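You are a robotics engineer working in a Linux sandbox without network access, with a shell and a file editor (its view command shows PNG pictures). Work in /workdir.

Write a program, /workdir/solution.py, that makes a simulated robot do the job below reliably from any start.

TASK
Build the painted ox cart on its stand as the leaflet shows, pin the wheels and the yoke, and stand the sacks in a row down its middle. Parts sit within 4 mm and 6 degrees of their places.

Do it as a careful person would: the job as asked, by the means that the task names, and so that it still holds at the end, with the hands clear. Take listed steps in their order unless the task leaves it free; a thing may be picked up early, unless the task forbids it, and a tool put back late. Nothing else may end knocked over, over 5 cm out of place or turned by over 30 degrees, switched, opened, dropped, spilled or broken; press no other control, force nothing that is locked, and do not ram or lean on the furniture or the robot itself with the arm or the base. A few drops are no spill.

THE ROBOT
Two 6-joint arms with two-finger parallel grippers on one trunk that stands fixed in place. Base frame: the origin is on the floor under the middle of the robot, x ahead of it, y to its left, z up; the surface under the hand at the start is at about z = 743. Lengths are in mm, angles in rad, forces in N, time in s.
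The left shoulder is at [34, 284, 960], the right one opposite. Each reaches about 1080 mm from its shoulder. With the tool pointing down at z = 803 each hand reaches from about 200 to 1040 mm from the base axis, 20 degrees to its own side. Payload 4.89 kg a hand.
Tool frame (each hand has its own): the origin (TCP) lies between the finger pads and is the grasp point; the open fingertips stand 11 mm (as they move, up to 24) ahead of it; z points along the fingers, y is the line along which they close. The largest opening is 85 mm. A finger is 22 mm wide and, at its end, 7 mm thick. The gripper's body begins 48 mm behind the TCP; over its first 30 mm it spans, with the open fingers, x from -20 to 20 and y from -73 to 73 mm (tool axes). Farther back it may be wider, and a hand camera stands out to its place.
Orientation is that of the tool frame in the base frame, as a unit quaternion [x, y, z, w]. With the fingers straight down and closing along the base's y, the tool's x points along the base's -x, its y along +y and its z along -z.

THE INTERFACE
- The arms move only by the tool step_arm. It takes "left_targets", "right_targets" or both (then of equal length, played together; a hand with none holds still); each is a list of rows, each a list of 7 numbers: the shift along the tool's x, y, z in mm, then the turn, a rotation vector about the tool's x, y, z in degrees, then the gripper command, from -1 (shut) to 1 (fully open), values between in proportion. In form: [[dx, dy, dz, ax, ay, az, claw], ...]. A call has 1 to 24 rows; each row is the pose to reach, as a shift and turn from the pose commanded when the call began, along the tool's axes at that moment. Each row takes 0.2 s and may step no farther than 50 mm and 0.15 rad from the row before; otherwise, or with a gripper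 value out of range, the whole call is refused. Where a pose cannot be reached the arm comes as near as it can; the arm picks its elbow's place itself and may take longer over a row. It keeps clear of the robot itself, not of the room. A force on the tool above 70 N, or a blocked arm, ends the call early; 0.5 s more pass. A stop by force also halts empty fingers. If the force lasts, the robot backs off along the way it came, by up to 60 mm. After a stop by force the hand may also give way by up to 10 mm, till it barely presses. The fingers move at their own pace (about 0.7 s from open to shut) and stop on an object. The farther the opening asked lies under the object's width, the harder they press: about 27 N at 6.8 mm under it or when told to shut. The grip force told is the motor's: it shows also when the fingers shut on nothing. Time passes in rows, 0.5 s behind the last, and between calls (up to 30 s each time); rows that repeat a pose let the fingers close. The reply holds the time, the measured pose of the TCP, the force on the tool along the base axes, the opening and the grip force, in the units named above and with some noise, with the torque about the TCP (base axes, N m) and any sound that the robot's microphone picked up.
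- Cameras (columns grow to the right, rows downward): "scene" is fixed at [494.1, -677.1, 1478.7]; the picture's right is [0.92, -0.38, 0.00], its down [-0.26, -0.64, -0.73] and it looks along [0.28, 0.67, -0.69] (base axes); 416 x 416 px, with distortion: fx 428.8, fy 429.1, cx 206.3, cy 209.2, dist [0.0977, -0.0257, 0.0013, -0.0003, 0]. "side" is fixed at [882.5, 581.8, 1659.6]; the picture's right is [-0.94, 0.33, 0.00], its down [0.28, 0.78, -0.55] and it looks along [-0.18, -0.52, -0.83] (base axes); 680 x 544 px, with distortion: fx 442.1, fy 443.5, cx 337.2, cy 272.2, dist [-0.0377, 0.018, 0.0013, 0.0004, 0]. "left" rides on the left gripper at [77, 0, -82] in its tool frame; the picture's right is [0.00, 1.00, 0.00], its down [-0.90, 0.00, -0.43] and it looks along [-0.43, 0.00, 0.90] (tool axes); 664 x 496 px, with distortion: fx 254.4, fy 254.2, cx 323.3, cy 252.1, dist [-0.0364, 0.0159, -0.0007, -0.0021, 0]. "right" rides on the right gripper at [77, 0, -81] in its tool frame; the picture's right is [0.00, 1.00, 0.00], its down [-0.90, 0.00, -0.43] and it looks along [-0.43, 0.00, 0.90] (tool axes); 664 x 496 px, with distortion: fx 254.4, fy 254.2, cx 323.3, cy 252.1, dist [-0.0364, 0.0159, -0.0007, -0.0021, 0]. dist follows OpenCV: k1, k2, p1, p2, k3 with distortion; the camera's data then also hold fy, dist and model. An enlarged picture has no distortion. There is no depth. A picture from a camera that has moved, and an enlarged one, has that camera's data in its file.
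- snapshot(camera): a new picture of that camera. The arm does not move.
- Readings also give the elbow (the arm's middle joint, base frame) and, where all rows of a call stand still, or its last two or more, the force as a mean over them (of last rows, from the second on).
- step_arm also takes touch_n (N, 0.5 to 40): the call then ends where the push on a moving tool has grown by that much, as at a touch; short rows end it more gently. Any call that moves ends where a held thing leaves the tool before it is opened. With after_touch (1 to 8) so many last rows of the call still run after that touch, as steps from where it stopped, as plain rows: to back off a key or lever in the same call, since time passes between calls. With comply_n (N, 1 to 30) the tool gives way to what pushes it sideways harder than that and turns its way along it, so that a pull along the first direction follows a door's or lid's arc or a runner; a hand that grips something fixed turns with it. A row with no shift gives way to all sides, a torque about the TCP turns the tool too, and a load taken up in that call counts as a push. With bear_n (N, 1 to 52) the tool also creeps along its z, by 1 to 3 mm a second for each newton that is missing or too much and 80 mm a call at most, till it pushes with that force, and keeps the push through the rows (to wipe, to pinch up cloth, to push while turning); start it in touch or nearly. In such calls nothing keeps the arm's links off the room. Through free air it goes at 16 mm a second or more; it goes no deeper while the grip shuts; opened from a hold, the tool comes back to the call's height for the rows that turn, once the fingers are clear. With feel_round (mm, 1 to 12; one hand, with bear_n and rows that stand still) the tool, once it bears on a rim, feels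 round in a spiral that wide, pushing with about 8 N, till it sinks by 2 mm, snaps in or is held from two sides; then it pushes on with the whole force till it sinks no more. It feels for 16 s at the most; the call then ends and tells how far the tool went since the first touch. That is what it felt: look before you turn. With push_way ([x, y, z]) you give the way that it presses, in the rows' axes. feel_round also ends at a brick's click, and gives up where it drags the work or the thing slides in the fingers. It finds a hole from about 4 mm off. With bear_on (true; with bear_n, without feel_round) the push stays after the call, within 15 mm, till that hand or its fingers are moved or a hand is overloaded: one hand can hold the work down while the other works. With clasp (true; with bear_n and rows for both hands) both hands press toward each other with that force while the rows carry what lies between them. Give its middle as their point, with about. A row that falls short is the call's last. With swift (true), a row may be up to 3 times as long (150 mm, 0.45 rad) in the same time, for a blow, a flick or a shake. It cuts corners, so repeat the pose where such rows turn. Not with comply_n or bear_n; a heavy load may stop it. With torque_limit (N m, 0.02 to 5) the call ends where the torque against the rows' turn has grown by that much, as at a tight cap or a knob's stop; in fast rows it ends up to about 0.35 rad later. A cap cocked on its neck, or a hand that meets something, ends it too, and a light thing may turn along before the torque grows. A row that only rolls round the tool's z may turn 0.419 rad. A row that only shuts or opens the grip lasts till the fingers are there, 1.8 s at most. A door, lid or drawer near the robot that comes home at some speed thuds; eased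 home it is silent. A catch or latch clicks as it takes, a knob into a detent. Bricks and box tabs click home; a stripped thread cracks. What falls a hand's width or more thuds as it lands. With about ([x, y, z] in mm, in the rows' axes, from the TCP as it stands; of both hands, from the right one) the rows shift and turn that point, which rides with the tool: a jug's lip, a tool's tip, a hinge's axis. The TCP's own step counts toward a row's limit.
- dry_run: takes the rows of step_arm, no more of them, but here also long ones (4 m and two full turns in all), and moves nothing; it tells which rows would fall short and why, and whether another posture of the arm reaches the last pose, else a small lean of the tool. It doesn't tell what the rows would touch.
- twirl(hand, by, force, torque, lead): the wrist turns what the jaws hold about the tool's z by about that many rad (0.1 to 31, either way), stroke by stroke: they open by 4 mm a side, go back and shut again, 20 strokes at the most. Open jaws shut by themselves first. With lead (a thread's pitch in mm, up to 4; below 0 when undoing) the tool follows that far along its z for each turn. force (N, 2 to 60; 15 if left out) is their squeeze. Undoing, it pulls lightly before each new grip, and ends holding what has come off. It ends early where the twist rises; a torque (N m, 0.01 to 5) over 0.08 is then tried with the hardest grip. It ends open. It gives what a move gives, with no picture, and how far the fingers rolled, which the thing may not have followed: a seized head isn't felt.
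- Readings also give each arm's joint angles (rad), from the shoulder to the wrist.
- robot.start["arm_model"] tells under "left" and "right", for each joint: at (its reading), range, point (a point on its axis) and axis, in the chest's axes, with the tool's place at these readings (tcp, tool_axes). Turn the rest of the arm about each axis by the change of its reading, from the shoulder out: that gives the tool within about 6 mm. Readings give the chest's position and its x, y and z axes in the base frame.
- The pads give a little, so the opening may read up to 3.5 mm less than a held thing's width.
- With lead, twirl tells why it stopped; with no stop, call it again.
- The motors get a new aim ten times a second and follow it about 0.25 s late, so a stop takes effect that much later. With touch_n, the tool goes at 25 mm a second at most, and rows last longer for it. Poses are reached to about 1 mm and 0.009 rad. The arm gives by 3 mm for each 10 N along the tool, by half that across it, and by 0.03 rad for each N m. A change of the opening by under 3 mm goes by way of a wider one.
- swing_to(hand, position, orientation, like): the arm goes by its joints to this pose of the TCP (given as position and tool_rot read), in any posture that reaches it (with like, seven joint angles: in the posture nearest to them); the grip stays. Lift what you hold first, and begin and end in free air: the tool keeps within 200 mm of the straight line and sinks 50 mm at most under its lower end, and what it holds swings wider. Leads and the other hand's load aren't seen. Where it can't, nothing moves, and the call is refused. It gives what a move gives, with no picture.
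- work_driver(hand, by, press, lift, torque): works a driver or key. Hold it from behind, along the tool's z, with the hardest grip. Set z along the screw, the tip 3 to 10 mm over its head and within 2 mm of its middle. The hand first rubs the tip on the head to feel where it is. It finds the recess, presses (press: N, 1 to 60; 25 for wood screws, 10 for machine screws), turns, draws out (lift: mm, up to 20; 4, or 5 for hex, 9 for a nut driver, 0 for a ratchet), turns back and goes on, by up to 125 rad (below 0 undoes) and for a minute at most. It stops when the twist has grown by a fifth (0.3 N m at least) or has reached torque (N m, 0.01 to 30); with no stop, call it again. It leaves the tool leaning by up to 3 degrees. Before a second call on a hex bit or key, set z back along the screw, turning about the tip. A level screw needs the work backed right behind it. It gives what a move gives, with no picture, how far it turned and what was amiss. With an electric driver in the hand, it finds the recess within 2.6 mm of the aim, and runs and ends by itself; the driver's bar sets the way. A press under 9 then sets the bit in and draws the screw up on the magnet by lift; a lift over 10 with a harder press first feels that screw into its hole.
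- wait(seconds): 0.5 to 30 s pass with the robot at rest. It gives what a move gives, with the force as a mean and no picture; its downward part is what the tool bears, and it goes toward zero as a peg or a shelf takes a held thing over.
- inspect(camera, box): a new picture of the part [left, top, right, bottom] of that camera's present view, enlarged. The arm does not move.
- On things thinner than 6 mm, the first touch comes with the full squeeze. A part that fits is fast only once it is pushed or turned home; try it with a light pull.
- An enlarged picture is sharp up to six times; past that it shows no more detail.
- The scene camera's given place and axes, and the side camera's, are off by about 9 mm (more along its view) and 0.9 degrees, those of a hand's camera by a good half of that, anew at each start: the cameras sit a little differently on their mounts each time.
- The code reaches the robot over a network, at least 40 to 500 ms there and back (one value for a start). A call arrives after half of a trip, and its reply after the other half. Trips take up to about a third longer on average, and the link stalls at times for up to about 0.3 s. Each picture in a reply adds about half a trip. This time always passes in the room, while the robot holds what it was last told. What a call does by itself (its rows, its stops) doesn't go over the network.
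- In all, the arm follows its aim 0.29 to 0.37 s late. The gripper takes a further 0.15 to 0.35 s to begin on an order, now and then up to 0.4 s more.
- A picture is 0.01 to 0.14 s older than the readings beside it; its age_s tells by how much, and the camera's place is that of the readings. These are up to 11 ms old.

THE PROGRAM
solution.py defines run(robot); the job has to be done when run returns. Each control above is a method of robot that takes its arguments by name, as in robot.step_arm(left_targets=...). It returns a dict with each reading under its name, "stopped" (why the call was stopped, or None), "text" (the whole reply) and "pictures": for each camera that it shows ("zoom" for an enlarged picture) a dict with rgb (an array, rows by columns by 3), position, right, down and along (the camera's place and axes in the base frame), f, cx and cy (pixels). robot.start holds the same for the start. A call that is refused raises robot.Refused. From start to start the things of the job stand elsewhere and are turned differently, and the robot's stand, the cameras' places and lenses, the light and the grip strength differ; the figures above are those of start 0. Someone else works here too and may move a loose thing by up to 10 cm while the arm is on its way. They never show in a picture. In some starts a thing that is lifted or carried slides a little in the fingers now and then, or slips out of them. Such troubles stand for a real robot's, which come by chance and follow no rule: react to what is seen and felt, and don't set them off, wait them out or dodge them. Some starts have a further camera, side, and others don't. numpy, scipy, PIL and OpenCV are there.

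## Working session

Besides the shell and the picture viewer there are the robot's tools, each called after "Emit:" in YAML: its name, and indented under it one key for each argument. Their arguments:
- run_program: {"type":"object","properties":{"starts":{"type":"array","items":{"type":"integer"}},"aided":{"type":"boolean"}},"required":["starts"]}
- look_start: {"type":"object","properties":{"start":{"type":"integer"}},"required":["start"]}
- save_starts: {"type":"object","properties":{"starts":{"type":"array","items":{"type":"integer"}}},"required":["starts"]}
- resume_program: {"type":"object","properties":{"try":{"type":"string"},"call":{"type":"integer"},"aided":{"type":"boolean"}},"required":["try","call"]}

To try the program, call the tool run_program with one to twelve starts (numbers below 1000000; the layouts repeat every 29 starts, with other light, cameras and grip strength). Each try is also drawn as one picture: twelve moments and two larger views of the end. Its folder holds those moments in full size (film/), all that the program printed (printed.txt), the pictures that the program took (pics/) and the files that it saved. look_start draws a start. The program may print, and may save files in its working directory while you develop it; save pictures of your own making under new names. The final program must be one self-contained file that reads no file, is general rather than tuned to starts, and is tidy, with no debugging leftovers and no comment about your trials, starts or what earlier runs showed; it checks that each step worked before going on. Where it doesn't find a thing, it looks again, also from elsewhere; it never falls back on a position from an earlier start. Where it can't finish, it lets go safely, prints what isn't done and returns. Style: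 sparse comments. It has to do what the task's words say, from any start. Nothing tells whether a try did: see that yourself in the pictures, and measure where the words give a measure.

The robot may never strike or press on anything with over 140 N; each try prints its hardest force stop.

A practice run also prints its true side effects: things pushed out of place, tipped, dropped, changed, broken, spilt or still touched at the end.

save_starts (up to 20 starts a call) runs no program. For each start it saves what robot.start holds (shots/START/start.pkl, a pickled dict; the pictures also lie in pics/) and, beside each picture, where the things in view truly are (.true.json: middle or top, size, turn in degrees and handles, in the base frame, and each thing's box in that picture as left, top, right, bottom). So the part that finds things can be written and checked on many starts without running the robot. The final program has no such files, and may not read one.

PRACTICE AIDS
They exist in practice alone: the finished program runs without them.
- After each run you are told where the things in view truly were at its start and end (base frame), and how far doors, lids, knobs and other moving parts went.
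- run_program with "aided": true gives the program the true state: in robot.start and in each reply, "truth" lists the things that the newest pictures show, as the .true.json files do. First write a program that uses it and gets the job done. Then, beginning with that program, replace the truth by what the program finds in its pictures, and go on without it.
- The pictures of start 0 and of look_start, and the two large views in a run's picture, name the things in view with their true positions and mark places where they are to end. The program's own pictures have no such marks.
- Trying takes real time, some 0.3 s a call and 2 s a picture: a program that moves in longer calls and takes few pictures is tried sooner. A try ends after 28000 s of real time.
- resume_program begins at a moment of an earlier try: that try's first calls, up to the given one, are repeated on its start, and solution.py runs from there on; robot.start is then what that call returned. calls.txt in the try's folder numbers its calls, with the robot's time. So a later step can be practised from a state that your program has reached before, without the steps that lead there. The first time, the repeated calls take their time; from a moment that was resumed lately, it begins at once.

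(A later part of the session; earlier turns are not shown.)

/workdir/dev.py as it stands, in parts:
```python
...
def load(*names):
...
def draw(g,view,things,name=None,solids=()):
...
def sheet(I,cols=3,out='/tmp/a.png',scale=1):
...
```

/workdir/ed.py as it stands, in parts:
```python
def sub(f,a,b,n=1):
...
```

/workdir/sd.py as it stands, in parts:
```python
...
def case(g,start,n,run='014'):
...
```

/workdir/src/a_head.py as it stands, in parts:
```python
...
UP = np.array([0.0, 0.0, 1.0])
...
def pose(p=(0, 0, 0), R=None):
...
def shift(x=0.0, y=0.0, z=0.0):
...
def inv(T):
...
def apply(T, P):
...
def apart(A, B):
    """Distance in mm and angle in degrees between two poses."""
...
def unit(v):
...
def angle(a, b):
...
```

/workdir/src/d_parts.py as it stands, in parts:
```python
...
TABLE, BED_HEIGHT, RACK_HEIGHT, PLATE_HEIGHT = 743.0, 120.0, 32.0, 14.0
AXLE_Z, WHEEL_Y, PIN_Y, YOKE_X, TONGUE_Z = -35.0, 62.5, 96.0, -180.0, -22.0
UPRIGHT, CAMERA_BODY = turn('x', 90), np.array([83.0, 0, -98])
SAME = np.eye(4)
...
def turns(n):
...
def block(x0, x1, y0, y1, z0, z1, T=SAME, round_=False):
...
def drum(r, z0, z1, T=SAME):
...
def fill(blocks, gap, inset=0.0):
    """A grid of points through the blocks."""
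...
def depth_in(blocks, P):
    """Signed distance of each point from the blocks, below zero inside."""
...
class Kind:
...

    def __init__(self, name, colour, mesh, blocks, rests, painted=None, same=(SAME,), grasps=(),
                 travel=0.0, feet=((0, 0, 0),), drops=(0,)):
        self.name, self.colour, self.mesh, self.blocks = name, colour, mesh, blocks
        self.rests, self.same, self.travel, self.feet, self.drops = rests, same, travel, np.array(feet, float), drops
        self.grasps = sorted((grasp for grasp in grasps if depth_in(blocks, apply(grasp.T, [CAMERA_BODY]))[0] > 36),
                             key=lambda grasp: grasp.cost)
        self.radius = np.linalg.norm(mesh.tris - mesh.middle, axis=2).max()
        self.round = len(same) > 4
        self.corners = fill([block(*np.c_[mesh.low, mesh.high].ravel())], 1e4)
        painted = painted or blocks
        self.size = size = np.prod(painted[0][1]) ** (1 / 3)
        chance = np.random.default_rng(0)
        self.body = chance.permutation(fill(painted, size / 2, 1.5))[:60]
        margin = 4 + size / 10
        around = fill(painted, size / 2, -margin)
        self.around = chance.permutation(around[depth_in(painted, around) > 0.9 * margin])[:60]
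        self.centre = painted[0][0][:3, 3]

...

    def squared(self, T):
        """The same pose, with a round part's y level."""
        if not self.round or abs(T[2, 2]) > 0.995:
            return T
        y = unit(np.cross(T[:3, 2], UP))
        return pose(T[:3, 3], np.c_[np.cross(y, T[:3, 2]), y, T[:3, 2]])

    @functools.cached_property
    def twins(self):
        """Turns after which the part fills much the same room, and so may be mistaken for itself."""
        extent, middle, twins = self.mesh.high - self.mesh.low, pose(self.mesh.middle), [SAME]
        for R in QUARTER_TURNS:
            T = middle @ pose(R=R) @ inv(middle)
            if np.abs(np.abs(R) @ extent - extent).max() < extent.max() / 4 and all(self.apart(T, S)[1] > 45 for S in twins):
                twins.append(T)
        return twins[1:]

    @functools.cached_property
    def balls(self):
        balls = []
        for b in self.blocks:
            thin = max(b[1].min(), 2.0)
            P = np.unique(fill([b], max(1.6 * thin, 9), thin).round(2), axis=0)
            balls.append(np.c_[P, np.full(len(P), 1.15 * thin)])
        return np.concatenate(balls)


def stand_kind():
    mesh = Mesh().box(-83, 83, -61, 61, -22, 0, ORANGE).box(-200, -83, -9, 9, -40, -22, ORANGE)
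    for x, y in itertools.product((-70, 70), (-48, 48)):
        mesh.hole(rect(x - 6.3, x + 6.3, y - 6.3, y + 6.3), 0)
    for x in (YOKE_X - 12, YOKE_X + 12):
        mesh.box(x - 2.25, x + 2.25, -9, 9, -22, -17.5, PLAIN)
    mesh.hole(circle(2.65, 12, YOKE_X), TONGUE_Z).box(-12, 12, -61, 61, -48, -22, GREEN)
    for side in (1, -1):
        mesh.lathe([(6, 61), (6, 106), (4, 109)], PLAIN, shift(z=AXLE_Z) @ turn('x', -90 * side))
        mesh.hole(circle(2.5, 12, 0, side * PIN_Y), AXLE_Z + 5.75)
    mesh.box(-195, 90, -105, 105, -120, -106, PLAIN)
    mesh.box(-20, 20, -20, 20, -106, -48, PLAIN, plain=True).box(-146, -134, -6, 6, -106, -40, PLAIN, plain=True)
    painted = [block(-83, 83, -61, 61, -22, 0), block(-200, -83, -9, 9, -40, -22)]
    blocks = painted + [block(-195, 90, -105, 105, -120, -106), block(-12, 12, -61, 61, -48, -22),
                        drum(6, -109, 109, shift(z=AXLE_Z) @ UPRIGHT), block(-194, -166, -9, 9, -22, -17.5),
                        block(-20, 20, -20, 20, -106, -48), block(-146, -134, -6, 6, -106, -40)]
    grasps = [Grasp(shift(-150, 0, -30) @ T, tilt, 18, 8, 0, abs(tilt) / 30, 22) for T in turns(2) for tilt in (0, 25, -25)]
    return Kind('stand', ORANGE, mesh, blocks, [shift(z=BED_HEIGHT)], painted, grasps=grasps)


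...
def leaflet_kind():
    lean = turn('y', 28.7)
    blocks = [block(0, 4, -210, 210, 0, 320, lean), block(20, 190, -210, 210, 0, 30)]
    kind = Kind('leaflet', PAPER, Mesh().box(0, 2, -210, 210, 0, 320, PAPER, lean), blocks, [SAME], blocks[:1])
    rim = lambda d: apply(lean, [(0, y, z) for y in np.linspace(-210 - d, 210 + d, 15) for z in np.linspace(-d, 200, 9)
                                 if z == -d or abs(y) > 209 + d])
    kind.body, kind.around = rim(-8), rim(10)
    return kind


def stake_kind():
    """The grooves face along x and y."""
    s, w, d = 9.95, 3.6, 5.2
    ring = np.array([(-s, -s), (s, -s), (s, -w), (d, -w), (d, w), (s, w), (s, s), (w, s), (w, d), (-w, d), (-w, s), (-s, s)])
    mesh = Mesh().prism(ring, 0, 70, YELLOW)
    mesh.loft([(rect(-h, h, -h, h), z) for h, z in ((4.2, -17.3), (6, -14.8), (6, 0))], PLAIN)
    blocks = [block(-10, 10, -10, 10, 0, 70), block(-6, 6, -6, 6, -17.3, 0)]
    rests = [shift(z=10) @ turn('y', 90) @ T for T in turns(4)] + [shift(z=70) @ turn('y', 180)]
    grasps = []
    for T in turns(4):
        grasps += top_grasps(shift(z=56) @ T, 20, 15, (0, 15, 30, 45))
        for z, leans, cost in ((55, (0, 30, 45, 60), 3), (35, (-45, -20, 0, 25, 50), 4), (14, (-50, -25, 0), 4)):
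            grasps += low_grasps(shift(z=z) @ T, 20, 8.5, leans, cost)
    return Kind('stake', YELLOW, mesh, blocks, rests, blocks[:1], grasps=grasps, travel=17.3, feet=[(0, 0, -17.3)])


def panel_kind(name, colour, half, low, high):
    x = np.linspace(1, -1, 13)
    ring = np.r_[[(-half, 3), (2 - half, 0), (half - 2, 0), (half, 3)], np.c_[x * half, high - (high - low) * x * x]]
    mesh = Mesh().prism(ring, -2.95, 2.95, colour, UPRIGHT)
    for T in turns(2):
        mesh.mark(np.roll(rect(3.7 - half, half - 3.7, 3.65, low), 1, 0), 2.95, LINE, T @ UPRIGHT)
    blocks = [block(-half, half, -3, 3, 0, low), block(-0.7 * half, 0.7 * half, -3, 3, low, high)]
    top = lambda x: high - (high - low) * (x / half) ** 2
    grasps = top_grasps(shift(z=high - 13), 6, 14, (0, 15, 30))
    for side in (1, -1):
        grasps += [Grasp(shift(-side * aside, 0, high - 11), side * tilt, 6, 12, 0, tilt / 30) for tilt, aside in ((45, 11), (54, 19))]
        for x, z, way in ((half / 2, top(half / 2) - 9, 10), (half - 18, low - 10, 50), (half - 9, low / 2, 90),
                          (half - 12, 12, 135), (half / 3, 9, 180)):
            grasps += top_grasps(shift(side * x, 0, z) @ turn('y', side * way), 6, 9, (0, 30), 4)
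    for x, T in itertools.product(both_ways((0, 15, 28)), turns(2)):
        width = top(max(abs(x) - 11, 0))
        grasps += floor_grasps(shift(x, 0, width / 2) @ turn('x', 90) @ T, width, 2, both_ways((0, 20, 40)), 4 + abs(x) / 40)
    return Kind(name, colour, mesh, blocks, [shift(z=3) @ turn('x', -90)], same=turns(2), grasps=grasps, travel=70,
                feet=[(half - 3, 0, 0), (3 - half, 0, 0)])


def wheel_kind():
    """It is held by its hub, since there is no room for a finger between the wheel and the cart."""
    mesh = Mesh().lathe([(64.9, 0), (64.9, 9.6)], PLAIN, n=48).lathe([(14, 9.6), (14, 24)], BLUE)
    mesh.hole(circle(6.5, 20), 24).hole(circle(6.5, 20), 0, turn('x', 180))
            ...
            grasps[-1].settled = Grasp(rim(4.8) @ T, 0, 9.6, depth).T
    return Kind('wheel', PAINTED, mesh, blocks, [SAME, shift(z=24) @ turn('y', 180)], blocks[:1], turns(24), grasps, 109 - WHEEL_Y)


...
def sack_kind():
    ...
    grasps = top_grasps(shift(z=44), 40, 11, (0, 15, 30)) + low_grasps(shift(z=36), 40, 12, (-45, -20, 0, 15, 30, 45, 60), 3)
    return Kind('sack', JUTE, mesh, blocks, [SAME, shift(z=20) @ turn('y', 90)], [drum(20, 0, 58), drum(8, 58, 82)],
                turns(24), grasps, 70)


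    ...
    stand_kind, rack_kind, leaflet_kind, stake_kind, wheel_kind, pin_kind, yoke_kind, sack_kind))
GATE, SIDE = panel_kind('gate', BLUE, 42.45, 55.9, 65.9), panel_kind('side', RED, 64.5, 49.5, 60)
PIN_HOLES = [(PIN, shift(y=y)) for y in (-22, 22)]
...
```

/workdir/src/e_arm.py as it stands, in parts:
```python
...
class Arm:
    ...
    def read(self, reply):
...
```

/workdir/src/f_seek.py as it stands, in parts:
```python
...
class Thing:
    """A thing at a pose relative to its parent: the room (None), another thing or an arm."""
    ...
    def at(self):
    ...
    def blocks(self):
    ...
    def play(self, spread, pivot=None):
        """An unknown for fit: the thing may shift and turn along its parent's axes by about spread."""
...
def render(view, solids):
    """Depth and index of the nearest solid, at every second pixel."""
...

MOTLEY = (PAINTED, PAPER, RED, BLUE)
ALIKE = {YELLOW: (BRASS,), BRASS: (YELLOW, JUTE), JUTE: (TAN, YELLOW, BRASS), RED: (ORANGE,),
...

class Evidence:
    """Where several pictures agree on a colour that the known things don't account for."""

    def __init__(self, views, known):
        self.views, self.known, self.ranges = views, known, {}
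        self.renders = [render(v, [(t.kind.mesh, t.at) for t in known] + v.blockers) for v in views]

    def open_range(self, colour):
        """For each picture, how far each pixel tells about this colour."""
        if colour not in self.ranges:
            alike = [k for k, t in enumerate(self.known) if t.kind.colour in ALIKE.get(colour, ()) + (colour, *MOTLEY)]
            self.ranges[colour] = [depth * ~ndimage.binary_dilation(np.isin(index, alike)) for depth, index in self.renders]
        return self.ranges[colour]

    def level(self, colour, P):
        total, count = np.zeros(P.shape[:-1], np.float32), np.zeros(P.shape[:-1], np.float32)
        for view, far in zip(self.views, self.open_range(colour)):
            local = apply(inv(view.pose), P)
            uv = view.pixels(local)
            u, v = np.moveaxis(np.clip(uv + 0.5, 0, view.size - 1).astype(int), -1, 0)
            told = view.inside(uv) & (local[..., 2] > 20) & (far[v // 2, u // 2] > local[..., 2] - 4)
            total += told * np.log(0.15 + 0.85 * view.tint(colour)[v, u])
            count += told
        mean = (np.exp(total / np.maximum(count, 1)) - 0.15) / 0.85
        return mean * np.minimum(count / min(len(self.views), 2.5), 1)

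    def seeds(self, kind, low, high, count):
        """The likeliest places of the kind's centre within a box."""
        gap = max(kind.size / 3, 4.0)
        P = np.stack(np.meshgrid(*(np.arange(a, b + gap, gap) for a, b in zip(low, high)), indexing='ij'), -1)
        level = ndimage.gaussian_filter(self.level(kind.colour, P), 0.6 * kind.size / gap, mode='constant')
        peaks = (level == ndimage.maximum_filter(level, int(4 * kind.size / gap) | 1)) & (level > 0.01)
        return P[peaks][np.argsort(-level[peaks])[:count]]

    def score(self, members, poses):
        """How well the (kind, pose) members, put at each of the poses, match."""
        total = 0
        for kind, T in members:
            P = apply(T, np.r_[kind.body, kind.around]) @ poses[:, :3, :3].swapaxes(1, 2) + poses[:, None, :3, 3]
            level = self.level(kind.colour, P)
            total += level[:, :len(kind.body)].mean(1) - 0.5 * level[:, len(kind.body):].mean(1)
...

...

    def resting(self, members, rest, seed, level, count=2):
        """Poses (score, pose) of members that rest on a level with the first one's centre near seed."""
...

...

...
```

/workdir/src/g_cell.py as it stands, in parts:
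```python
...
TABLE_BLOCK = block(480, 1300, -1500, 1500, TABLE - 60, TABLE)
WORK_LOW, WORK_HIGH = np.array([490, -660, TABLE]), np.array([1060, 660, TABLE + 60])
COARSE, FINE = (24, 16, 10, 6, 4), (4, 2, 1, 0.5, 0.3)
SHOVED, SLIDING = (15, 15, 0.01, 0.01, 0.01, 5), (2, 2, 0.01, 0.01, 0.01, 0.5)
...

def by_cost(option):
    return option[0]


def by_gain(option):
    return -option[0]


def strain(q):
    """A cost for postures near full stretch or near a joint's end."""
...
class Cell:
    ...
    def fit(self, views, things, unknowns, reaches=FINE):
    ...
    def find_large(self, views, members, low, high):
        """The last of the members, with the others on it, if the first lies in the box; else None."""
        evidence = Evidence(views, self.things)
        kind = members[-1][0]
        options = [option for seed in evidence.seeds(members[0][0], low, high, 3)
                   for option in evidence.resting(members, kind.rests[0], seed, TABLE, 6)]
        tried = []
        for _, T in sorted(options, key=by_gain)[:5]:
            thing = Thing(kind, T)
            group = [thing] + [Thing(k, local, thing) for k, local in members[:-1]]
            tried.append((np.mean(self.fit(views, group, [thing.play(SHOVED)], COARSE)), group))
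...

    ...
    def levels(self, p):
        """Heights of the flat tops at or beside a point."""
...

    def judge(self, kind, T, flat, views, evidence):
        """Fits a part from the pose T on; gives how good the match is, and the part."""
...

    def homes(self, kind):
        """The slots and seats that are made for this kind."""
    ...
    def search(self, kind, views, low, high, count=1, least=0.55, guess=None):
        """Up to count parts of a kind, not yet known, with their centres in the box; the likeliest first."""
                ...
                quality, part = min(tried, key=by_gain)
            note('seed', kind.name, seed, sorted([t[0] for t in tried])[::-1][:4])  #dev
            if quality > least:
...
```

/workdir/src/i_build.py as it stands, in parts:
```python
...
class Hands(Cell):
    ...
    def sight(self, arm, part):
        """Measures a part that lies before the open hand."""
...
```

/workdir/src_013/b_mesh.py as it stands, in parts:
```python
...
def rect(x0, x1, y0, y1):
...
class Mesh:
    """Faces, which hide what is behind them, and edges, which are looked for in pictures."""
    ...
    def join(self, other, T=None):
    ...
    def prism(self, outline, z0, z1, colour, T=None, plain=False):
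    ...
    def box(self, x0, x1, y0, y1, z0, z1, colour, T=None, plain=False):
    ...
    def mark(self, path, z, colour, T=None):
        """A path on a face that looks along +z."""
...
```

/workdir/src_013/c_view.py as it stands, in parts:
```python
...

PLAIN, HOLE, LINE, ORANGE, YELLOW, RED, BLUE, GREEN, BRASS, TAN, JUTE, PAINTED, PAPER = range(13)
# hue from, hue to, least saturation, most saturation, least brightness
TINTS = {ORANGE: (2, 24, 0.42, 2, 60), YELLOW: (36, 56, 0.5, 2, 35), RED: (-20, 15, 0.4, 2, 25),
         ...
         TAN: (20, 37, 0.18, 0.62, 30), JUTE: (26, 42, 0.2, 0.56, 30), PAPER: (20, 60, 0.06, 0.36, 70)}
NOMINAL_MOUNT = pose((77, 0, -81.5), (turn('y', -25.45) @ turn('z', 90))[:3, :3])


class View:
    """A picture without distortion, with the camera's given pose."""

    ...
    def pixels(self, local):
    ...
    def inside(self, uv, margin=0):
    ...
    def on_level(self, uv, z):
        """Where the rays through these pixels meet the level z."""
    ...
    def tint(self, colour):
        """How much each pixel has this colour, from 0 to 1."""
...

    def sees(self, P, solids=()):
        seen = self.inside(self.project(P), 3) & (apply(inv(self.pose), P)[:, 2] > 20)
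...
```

```bash
cd /workdir && rm -rf src_014 && cp -r src src_014 && cat > /tmp/ed1.py <<'E'
from ed import sub
sub('c','''PLAIN, HOLE, LINE, ORANGE, YELLOW, RED, BLUE, GREEN, BRASS, TAN, JUTE, PAINTED, PAPER = range(13)
''','''PLAIN, HOLE, LINE, ORANGE, YELLOW, RED, BLUE, GREEN, BRASS, TAN, JUTE, PAINTED, PAPER, GREY, MAROON = range(15)
''')
sub('c','''NOMINAL_MOUNT = pose(''','''# per cent of red and green in a colour at its palest and at its fullest, and their scatter
STREAKS = {GREY: (32, 33.2, 35, 33.2, 0.9), PAPER: (33.7, 33.7, 36.6, 33.4, 0.8), TAN: (37.7, 33.4, 42.4, 33.1, 0.8),
           JUTE: (37.5, 33.9, 42.8, 34.1, 0.8), ORANGE: (46, 28, 65, 27, 1.1), MAROON: (35, 30.5, 52, 27.8, 1.0),
           RED: (38, 29.5, 75, 17, 1.6), YELLOW: (42, 37.7, 52.5, 40.5, 1.7), BRASS: (41.3, 37.4, 57.4, 37, 1.4),
           GREEN: (31, 36.5, 21, 47, 1.3), BLUE: (32, 31.5, 11, 29, 1.7)}
NOMINAL_MOUNT = pose(''')
sub('c','''class View:
''','''def palette(shares, odd=0.04):
    """How likely each mixture of red and green is on a surface with these shares of colours."""
    grid = np.indices((100, 100)).reshape(2, -1).T + 0.5
    total = np.full(len(grid), odd / 3000)
    for colour, share in shares.items():
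        *ends, scatter = STREAKS[colour]
        density = ((1 + distance.cdist(grid, np.linspace(ends[:2], ends[2:], 30), 'sqeuclidean') / (2 * scatter) ** 2) ** -3).sum(1)
        total += share * density / density.sum()
    return total.astype(np.float32)


class View:
''')
sub('c','''    def sees(self, P, solids=()):''','''    def mixtures(self):
        """Each pixel's place in a palette."""
        rgb = cv2.GaussianBlur(self.rgb, (0, 0), 0.7) / self.camera.white + 3
        share = (99.9 * rgb / rgb.sum(2, keepdims=True)).astype(int)
        return 100 * share[..., 0] + share[..., 1]

    def sees(self, P, solids=()):''')
sub('d','''    def __init__(self, name, colour, mesh, blocks, rests, painted=None, same=(SAME,), grasps=(),
                 travel=0.0, feet=((0, 0, 0),), drops=(0,)):
        self.name, self.colour, self.mesh, self.blocks = name, colour, mesh, blocks
''','''    def __init__(self, name, colour, mesh, blocks, rests, painted=None, same=(SAME,), grasps=(),
                 travel=0.0, feet=((0, 0, 0),), drops=(0,), shares=None, underside=None):
        self.name, self.colour, self.mesh, self.blocks = name, colour, mesh, blocks
        self.palettes = [palette(each) for each in (shares or {colour: 1}, underside) if each]
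''')
sub('d','''    @functools.cached_property
    def balls(self):''','''    @functools.cached_property
    def skin(self):
        """Points spread evenly over the surface, their normals and which of the palettes holds there."""
        P = np.random.default_rng(0).uniform(self.mesh.low - 1, self.mesh.high + 1, (60000, 3))
        P = P[np.abs(depth_in(self.form, P) - 0.2) < 0.2]
        N = unit(np.stack([depth_in(self.form, P + d) - depth_in(self.form, P - d) for d in 0.1 * np.eye(3)], 1))
        places, chosen, gaps = np.c_[P, N * self.radius / 4], [], np.full(len(P), np.inf)
        for _ in range(160):
            chosen.append(gaps.argmax())
            gaps = np.minimum(gaps, np.linalg.norm(places - places[chosen[-1]], axis=1))
        return np.float32(P[chosen]), np.float32(N[chosen]), (N[chosen, 2] < -0.5) * (len(self.palettes) - 1)

    @functools.cached_property
    def balls(self):''')
sub('d','''        painted = painted or blocks
''','''        self.form = painted = painted or blocks
''')
sub('d',"[shift(z=BED_HEIGHT)], painted, grasps=grasps)","[shift(z=BED_HEIGHT)], painted, grasps=grasps,\n                shares={ORANGE: 0.4, MAROON: 0.5, GREEN: 0.05, GREY: 0.05})")
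sub('d',"blocks, [SAME], blocks[:1])\n","blocks, [SAME], blocks[:1],\n                shares={PAPER: 0.7, MAROON: 0.12, RED: 0.1, ORANGE: 0.03, GREEN: 0.02, YELLOW: 0.02, BLUE: 0.01})\n")
sub('d',"blocks, rests, blocks[:1], grasps=grasps, travel=17.3","blocks, rests, grasps=grasps, travel=17.3")
sub('d',"def panel_kind(name, colour, half, low, high):","def panel_kind(name, colour, half, low, high, pattern):")
sub('d',"feet=[(half - 3, 0, 0), (3 - half, 0, 0)])","feet=[(half - 3, 0, 0), (3 - half, 0, 0)], shares={colour: 0.75, YELLOW: 0.1, GREY: 0.08, pattern: 0.05})")
sub('d',"GATE, SIDE = panel_kind('gate', BLUE, 42.45, 55.9, 65.9), panel_kind('side', RED, 64.5, 49.5, 60)","GATE, SIDE = panel_kind('gate', BLUE, 42.45, 55.9, 65.9, ORANGE), panel_kind('side', RED, 64.5, 49.5, 60, GREEN)")
sub('d',"blocks[:1], turns(24), grasps, 109 - WHEEL_Y)","None, turns(24), grasps, 109 - WHEEL_Y,\n                shares={RED: 0.4, BLUE: 0.25, YELLOW: 0.13, GREY: 0.15, GREEN: 0.07}, underside={RED: 1})")
sub('d',"""[drum(20, 0, 58), drum(8, 58, 82)],
                turns(24), grasps, 70)""","""[drum(20, 0, 58), drum(8, 58, 82)],
                turns(24), grasps, 70, shares={JUTE: 0.93, RED: 0.05})""")
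sub('d',"""        mesh.mark(np.roll(rect(3.7 - half, half - 3.7, 3.65, low), 1, 0), 2.95, LINE, T @ UPRIGHT)
""","""        mesh.mark(np.roll(rect(inset - half, half - inset, inset, low), 1, 0), 2.95, LINE, T @ UPRIGHT)
        mesh.mark([(half / 2, high - inset), (-half / 2, high - inset)], 2.95, LINE, T @ UPRIGHT)
""")
sub('d',"    mesh = Mesh().prism(ring, -2.95, 2.95, colour, UPRIGHT)\n","    mesh, inset = Mesh().prism(ring, -2.95, 2.95, colour, UPRIGHT), 0.055 * high\n")
s=open('src/f_seek.py').read()
a=s.index('MOTLEY = ')
s=s[:a]+'''class Evidence:
    """Where several pictures agree on a colour, apart from the things already known; it shows the furniture."""

    def __init__(self, views, known):
        self.views = views
        self.free = [render(v, [(t.kind.mesh, t.at) for t in known] + v.blockers)[1] < 0 for v in views]

    def level(self, colour, P):
        total, count = np.zeros(P.shape[:-1], np.float32), np.zeros(P.shape[:-1], np.float32)
        for view, free in zip(self.views, self.free):
            local = apply(inv(view.pose), P)
            uv = view.pixels(local)
            u, v = np.moveaxis(np.clip(uv + 0.5, 0, view.size - 1).astype(int), -1, 0)
            told = view.inside(uv) & (local[..., 2] > 20) & free[v // 2, u // 2]
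            total += told * np.log(0.15 + 0.85 * view.tint(colour)[v, u])
            count += told
        mean = (np.exp(total / np.maximum(count, 1)) - 0.15) / 0.85
        return mean * np.minimum(count / min(len(self.views), 2.5), 1)

    def score(self, members, poses):
        """How well the (kind, pose) members, put at each of the poses, match."""
        total = 0
        for kind, T in members:
            P = apply(T, np.r_[kind.body, kind.around]) @ poses[:, :3, :3].swapaxes(1, 2) + poses[:, None, :3, 3]
            level = self.level(kind.colour, P)
            total += level[:, :len(kind.body)].mean(1) - 0.5 * level[:, len(kind.body):].mean(1)
        return total / len(members)

    def places(self, members, low, high):
        """Likely poses (score, pose) of members that stand on the table, the first one's centre within a box."""
        (kind, T), places = members[0], []
        pivot = apply(T, kind.body.mean(0))
        for seed in peaks(lambda P: self.level(kind.colour, P), kind, low, high, 3):
            poses = np.array([shift(*seed[:2], TABLE) @ yaw @ members[-1][0].rests[0] @ shift(*-pivot[:2]) for yaw in turns(24)])
            scores = self.score(members, poses)
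            best = np.flatnonzero((scores >= np.roll(scores, 1)) & (scores >= np.roll(scores, -1)))
            poses = poses[best[np.argsort(-scores[best])[:6]]]
            places += zip(*climb(lambda poses: self.score(members, poses), poses, pivot, (15, 15, 0, 0, 0, 7), 8, 50))
        return sorted(places, key=by_gain)


def peaks(level_at, kind, low, high, count):
    """The likeliest places of the kind's centre within a box."""
    gap = max(kind.size / 3, 4.0)
    P = np.stack(np.meshgrid(*(np.arange(a, b + gap, gap) for a, b in zip(low, high)), indexing='ij'), -1)
    level = ndimage.gaussian_filter(level_at(P), 0.6 * kind.size / gap, mode='constant')
    best = (level == ndimage.maximum_filter(level, int(4 * kind.size / gap) | 1)) & (level > 0.01)
    return P[best][np.argsort(-level[best])[:count]]


def climb(score, poses, pivot, spread, rounds, tries):
    """Betters each of the poses by random shifts and turns about its pivot; gives their scores and them."""
    chance, each = np.random.default_rng(0), np.arange(len(poses))
    for scale in np.geomspace(1, 0.15, rounds):
        x = chance.normal(size=(len(poses), tries, 6)) * np.reshape(spread, (-1, 1, 6)) * scale
        x[:, 0] = 0
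        near = np.tile(poses[:, None], (1, tries, 1, 1))
        near[..., :3, :3] = Rotation.from_rotvec(x[..., 3:].reshape(-1, 3), degrees=True).as_matrix().reshape(-1, tries, 3, 3) @ near[..., :3, :3]
        near[..., :3, 3] += x[..., :3] + (poses[:, None, :3, :3] - near[..., :3, :3]) @ pivot
        scores = score(near.reshape(-1, 4, 4)).reshape(-1, tries)
        poses = near[each, scores.argmax(1)]
    return scores.max(1), poses


BARE_TABLE, SURROUNDINGS = palette({GREY: 1}), palette({GREY: 0.35, TAN: 0.15, MAROON: 0.15, GREEN: 0.1, BLUE: 0.05}, 0.3)


class Traces:
    """How much more each pixel looks like a part of one kind than like what is known to be there, from -1 to 1."""

    def __init__(self, views, known, kind):
        self.views, self.kind, self.depths, self.odds = views, kind, [], []
        for view in views:
            depth, index = render(view, [(t.kind.mesh, t.at) for t in known] + view.blockers)
            behind = np.array([sum(t.kind.palettes) / len(t.kind.palettes) for t in known]
                              + [BARE_TABLE] * len(view.blockers) + [SURROUNDINGS, BARE_TABLE])
            floor = view.on_level(2 * np.indices(index.shape)[::-1].transpose(1, 2, 0), TABLE)
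            index[(index < 0) & np.any((floor < WORK_LOW - 20) | (floor > WORK_HIGH + 100), -1)] = -2
            index, depth = (a.repeat(2, 0).repeat(2, 1)[:view.size[1], :view.size[0]] for a in (index, depth))
            mixture = view.mixtures()
            known_odds = np.max([behind[np.roll(index, d, (0, 1)), mixture] for d in itertools.product((-2, 2), repeat=2)], 0)
            odds = np.array([(p[mixture] - 1.5 * known_odds) / (p[mixture] + 1.5 * known_odds) for p in kind.palettes])
            self.depths.append(np.pad(depth[1:-1, 1:-1], 1))
            self.odds.append(odds)

    @functools.lru_cache(8)
    def blurred(self, blur):
        """The odds, blurred by about so many mm."""
        return [ndimage.gaussian_filter(odds, (0, *[blur * view.f / 330] * 2)) for view, odds in zip(self.views, self.odds)]

    def look_up(self, k, local, layer, blur):
        """The odds in the kth picture at points in its camera's frame, and whether they are in sight."""
        view = self.views[k]
        u, v = np.moveaxis(np.clip(view.pixels(local) + 0.5, 0, view.size - 1).astype(int), -1, 0)
        told = (local[..., 2] > 20) & (self.depths[k][v, u] > local[..., 2] - 3)
        return self.blurred(blur)[k][layer, v, u] * told, told

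    def level(self, P):
        odds, told = np.sum([self.look_up(k, apply(inv(view.pose), P), 0, self.kind.size / 6) for k, view in enumerate(self.views)], 0)
        return np.maximum(odds / np.maximum(told, min(len(self.views), 2.5)), 0) ** 2

    def score(self, poses, blur=0.5):
        """The odds summed over the part's outlines in the pictures, for each of the poses; about 1 at best."""
        P, N, layer = self.kind.skin
        total = 0
        for k, view in enumerate(self.views):
            T = np.float32(inv(view.pose) @ poses)
            toward = -unit(T[:, None, :3, 3] @ T[:, :3, :3])[:, 0]
            odds, _ = self.look_up(k, P @ T[:, :3, :3].swapaxes(1, 2) + T[:, None, :3, 3], layer, blur)
            total += (odds * np.maximum(toward @ N.T, 0)).mean(1)
        return 4 * total / len(self.views)

    def poses_near(self, seed, levels, guesses, count=5):
        """The best poses (score, pose, whether it rests flat) of a part near seed, each unlike the others."""
        kind, chance, n = self.kind, np.random.default_rng(0), 1500
        middle, blur = kind.mesh.middle, kind.radius / 12
        rests = [shift(z=level) @ rest for level in levels for rest in kind.rests]
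        rests = [T for T in rests if abs(apply(T, middle)[2] - seed[2]) < 10 + kind.radius]
        groups = [(np.tile(SAME, (n, 1, 1)), False)] + [(np.array([yaw @ T for yaw in turns(200)]), True) for T in rests]
        groups[0][0][:, :3, :3] = Rotation.random(n, random_state=0).as_matrix()
        starts = [(T, False) for T in guesses]
        for poses, flat in groups:
            free = slice(2 if flat else 3)
            poses[:, free, 3] = (seed + chance.normal(size=(len(poses), 3)) * kind.radius / 4 - poses[:, :3, :3] @ middle)[:, free]
            starts += [(T, flat) for T in poses[np.argsort(-self.score(poses, blur))[:4 if flat else 30]]]
        for blur, step, keep in ((blur, 1, 16), (0.5, 0.4, count)):
            spread = [np.repeat((kind.radius / 7, 10), 3) * step * ((1, 1, 0, 0, 0, 1) if flat else 1) for _, flat in starts]
            scores, poses = climb(lambda poses: self.score(poses, blur), np.array([T for T, _ in starts]), middle, spread, 12, 14)
            options = []
            for score, T, (_, flat) in sorted(zip(scores, poses, starts), key=lambda option: -option[0] - 0.05 * option[2][1]):
                if len(options) < keep and all(np.any(np.greater(kind.apart(T, other), (kind.radius / 4, 20))) for _, other, _ in options):
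                    options.append((score, T, flat))
            starts = [option[1:] for option in options]
        return options

'''
open('src/f_seek.py','w').write(s)
sub('g','''WORK_LOW, WORK_HIGH = np.array([490, -660, TABLE]), np.array([1060, 660, TABLE + 60])
''','')
sub('d','''UPRIGHT, CAMERA_BODY =''','''WORK_LOW, WORK_HIGH = np.array([490, -660, TABLE]), np.array([1060, 660, TABLE + 60])
UPRIGHT, CAMERA_BODY =''')
sub('g','''def by_cost(option):
    return option[0]


def by_gain(option):
    return -option[0]


''','')
open('src/a_head.py','a').write('''def by_cost(option):
    return option[0]


def by_gain(option):
    return -option[0]


''')
sub('g','''        evidence = Evidence(views, self.things)
        kind = members[-1][0]
        options = [option for seed in evidence.seeds(members[0][0], low, high, 3)
                   for option in evidence.resting(members, kind.rests[0], seed, TABLE, 6)]
        tried = []
        for _, T in sorted(options, key=by_gain)[:5]:
            thing = Thing(kind, T)
''','''        tried = []
        for _, T in Evidence(views, self.things).places(members, low, high)[:5]:
            thing = Thing(members[-1][0], T)
''')
s=open('src/g_cell.py').read()
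a=s.index('    def judge(');b=s.index('    def homes(')
s=s[:a]+'''    def judge(self, kind, T, flat, traces):
        """Fits a part from the pose T on; gives how good the match is, and the part."""
        part = Thing(kind, T)
        spread = (4, 4, 0.6, 0.8, 0.8, 8) if flat else (4, 4, 4, 8, 8, 8)
        support, = self.fit(traces.views, [part], [part.play(spread)], (5, 3, 2, 1, 0.7))
        match = traces.score(part.at[None])[0]
        solid = [TABLE_BLOCK, *(b for t in self.things for b in t.blocks())]
        gap = depth_in(solid, apply(part.at, kind.mesh.edges[:, 0])).min()
        amiss = max(gap - 2.5, 0) + max(-gap - 2, 0) * (not any(kind.apart(home.at, part.at)[0] < 8 for home in self.homes(kind)))
        note('  judge', flat, support, match, amiss, apply(part.at, kind.mesh.middle), part.at[:3, 2]) if VERBOSE else 0  #dev
        return (support + 0.5 * match + 0.06 * flat - min(0.03 * amiss, 0.3)) * np.clip(match / 0.12, 0, 1), part

'''+s[b:]
a=s.index('        evidence = Evidence(views, self.things)\n        found, middles');b=s.index("            note('seed'")
s=s[:a]+'''        everything, found = Traces(views, self.things, kind), []
        for seed in [*peaks(everything.level, kind, low, high, count + 2), *([guess.centre] if guess else [])]:
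            if any(np.linalg.norm(seed - part.centre) < kind.radius / 2 for _, part in found):
                continue
            traces = everything.best_views(seed)
            guesses = [t.at for t in [guess, *self.homes(kind)] if t and np.linalg.norm(t.centre - seed) < kind.radius]
            options = traces.poses_near(seed, self.levels(seed), guesses)
            tried = [self.judge(kind, T, flat, traces) for score, T, flat in options if score > max(0.08, 0.7 * options[0][0])]
            tried += [self.judge(kind, T, False, traces) for T in guesses]
            quality, part = min(tried, key=by_gain, default=(0, None))
            if quality > 0.3:
                tried += [self.judge(kind, part.at @ twin, False, traces) for twin in kind.twins]
                quality, part = min(tried, key=by_gain)
'''+s[b:]
open('src/g_cell.py','w').write(s)
sub('f','''    @functools.lru_cache(8)
    def blurred(self, blur):
        """The odds, blurred by about so many mm."""
        return [ndimage.gaussian_filter(odds, (0, *[blur * view.f / 330] * 2)) for view, odds in zip(self.views, self.odds)]
''','''    def best_views(self, p):
        """The same, with only the four pictures that show the place p best."""
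        ball = p + fill([block(*[-self.kind.radius / 2, self.kind.radius / 2] * 3)], self.kind.radius / 2)
        shown = {k: self.look_up(k, apply(inv(self.views[k].pose), ball), 0, 0.5)[1].mean() for k in self.chosen}
        best = copy.copy(self)
        best.chosen = sorted(self.chosen, key=lambda k: -shown[k] * self.views[k].f / np.linalg.norm(self.views[k].pose[:3, 3] - p))[:4]
        return best
''')
sub('f','''        return self.blurred(blur)[k][layer, v, u] * told, told''','''        if (k, blur) not in self.blurred:
            self.blurred[k, blur] = np.array([cv2.GaussianBlur(odds, (0, 0), blur * view.f / 330) for odds in self.odds[k]])
        return self.blurred[k, blur][layer, v, u] * told, told''')
sub('f','''        self.views, self.kind, self.depths, self.odds = views, kind, [], []
''','''        self.views, self.kind, self.chosen = views, kind, range(len(views))
        self.depths, self.odds, self.blurred = [], [], {}
''')
sub('f','''        for k, view in enumerate(self.views):
            T = np.float32(inv(view.pose) @ poses)''','''        for k in self.chosen:
            T = np.float32(inv(self.views[k].pose) @ poses)''')
sub('f',"return 4 * total / len(self.views)","return 4 * total / len(self.chosen)")
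sub('g',"self.fit(traces.views, [part]","self.fit([traces.views[k] for k in traces.chosen], [part]")
open('src/a_head.py','a').write("VERBOSE = False  #dev\n")
E
./py /tmp/ed1.py
cat > st.py <<'E'
"""st.py [start:call ...] : run the present search on saved cases (all unique ones without arguments)"""
from dev import *; load(); from sd import case
g=globals()
def note(*a):
    if VERBOSE: print(*[np.round(x,2) if isinstance(x,(float,np.ndarray,list,np.floating)) else x for x in a])
def one(s,n,pic=None):
    C,k,V,D=case(g,s,n);t0=time.time();F=C.search(*D['args']);dt=time.time()-t0
    def err(T): return min([(round(np.linalg.norm(apply(T,k.mesh.middle)-t['centre']),1),round(abs(angle(T[:3,2],UP)-t['tilt']))) for t in D['tr']],default=('?','?'))
    f=lambda L:' '.join('%s/%s'%err(T) for T in L) or '-'
    if pic is not None: pic+=[draw(g,v,[(k.mesh,t.at) for t in F[:1]],f'{s}:{n}',[(t.kind.mesh,t.at) for t in C.things]) for v in (V+V+V)[:3]]
    ok=lambda L:bool(L) and D['tr'] and err(L[0])[0]<3.5 and err(L[0])[1]<10
    new=[t.at for t in F]
    return bool(ok(new)),bool(ok(D['found'])),f"{s}:{n} {k.name} {'c' if D['guess'] is not None else 'w'}{len(V)} new {f(new)} | old {f(D['found'])} | {dt:.0f}s"
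if __name__=='__main__':
  if sys.argv[1]=='all':
    rows=pickle.load(open('search_index.pkl','rb'));seen={};todo=[]
    for r in rows:
        t=r['tr'][-1] if r['tr'] else None
        if t is None or len(sys.argv)>3 and r['kind'] not in sys.argv[3]: continue
        key=(r['f'].split('/')[1],r['kind'],tuple(np.round(np.array(t['centre'])/30)),r['close'],r['nv']>3)
        if key not in seen: seen[key]=1;todo.append((key[0][9:],r['f'][-8:-4]))
    part=int(sys.argv[2]);tot=np.zeros(3,int)
    for s,n in todo[part::2]:
        a,b,l=one(s,n);tot+=(a,b,1)
        if not a: print(l,flush=True)
    print('new, old, all',tot)
  else:
    VERBOSE=True;I=[]
    for a in sys.argv[1:]: print(one(*a.split(':'),I)[2])
    sheet(I,3,scale=.6)
E
./py st.py 20:418 20:424 21:397
```

```text
  judge False 0.47 0.37 4.79 [850.06 155.92 774.25] [-0.07 -0.41  0.91]
  judge False 0.42 0.23 13.79 [858.17 164.46 769.8 ] [ 0.3  -0.07  0.95]
  judge False 0.5 -0.1 4.83 [849.72 156.27 773.98] [ 0.06  0.41 -0.91]
seed wheel [845.7  158.66 789.07] [0.51 0.24 0.  ]
  judge False 0.13 0.09 13.06 [797.49 -13.47 755.57] [0.1  0.23 0.97]
  judge False 0.14 0.07 4.95 [821.92 -33.44 757.47] [0.1  0.07 0.99]
  judge False 0.23 0.07 4.96 [771.12 -20.32 760.01] [-0.01  0.12  0.99]
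seed wheel [790.41   2.01 770.64] [ 0.06  0.02 -0.1 ]
20:418 wheel w3 new 11.0/12 | old 13.4/75 | 1s
  judge False 0.55 0.87 1.53 [847.6  157.31 781.61] [-0.04 -0.25  0.97]
  judge False 0.37 0.72 8.96 [846.78 167.59 779.61] [-0.03  0.04  1.  ]
  judge False 0.3 0.22 27.59 [845.47 146.37 778.83] [-0.45 -0.89  0.05]
  judge False 0.41 -0.07 0 [847.87 158.19 781.95] [ 0.02  0.23 -0.97]
seed wheel [824.82 174.96 799.32] [0.94 0.47 0.11 0.  ]
20:424 wheel c3 new 3.7/2 | old 3.9/161 | 1s
  judge False 0.46 0.17 3.06 [858.88  42.22 909.22] [-0.17  0.06  0.98]
  judge False 0.17 0.19 6.86 [871.55  -1.75 929.43] [-0.68 -0.22  0.7 ]
  judge False 0.38 0.17 0.19 [900.14  -7.93 900.38] [-0.19 -0.9   0.38]
  judge False 0.26 0.15 2.47 [889.66  -8.78 913.52] [-0.57 -0.72  0.4 ]
  judge False 0.25 0.16 3.15 [902.87 -11.69 901.28] [ 0.67  0.66 -0.35]
  judge False 0.44 0.03 0.0 [837.04  42.89 892.18] [0.06 0.04 1.  ]
  judge False 0.32 0.13 0 [899.78  -7.98 900.33] [ 0.19  0.9  -0.39]
seed side [889.    19.78 922.8 ] [0.46 0.45 0.38 0.25]
  judge False 0.26 0.12 67.03 [ 993.51 -141.71 1011.79] [-0.6  -0.59  0.54]
  judge False 0.17 0.11 65.1 [989.19 -98.1  992.22] [-0.02  0.81  0.58]
  judge False 0.17 0.12 61.03 [1004.72 -120.48  999.3 ] [ 0.23  0.76 -0.61]
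  judge False 0.14 0.12 68.58 [980.65 -79.35 980.96] [-0.17  0.74  0.65]
  judge False 0.16 0.1 63.85 [ 999.18 -107.34  996.69] [-0.11  0.42  0.9 ]
seed side [ 973.28 -103.83  962.13] [ 0.02 -0.07 -0.07 -0.08]
seed side [653.01 104.06 962.13] []
21:397 side w3 new 83.6/26 | old 138.1/103 37.6/41 | 1s
```

View /tmp/a.png

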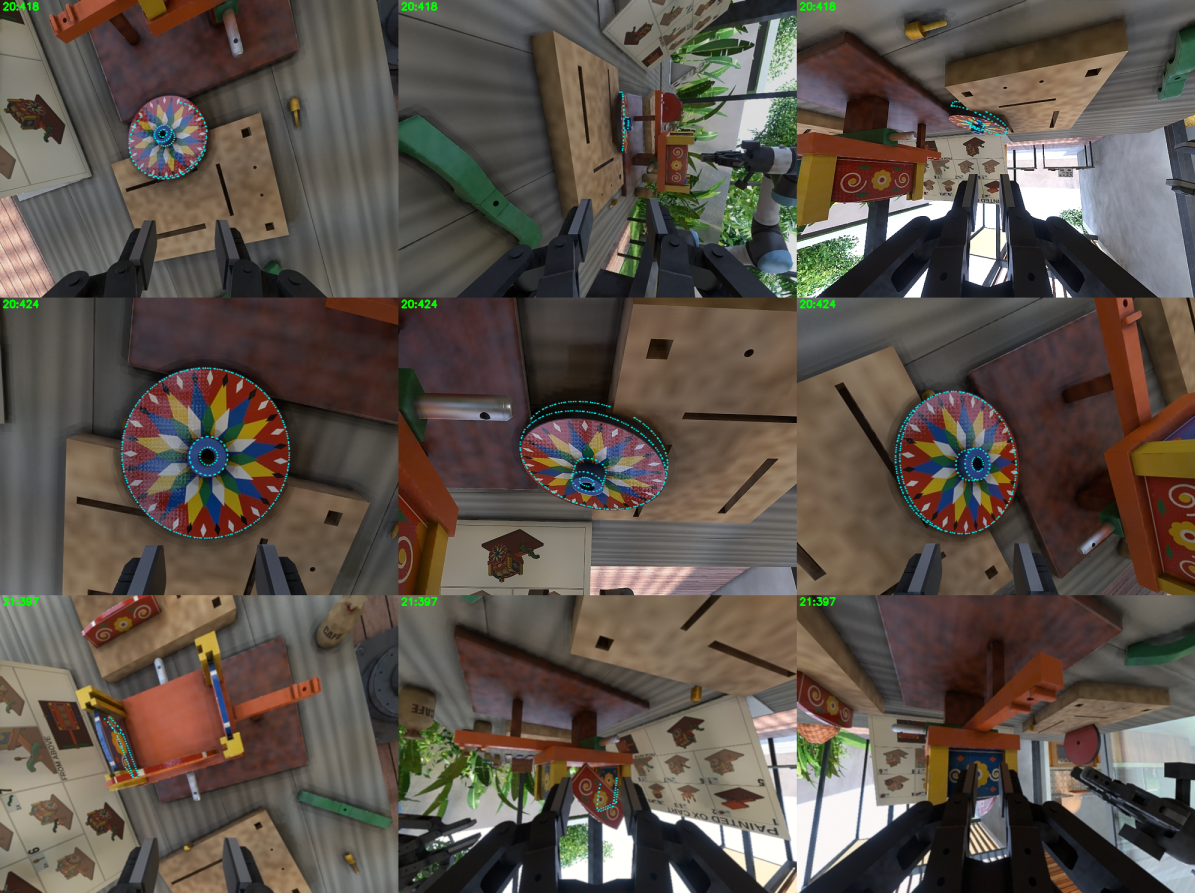

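```bash
cd /workdir && cat > /tmp/e2.py <<'E'
from dev import *; load(); from sd import case
g=globals();I=[]
for a in sys.argv[1:]:
    s,n=a.split(':');C,k,V,D=case(g,s,n);E=Traces(V,C.things,k)
    for o in E.odds[:3]:
        o=o[0];I.append(np.uint8(np.dstack([np.maximum(-o,0)*120,np.maximum(o,0)*255,np.maximum(o,0)*255])))
    while len(I)%3: I.append(I[0]*0)
sheet(I,3,'/tmp/b.png',scale=.6)
E
./py /tmp/e2.py 20:418 20:424 21:397
```

```text
(no output)
```

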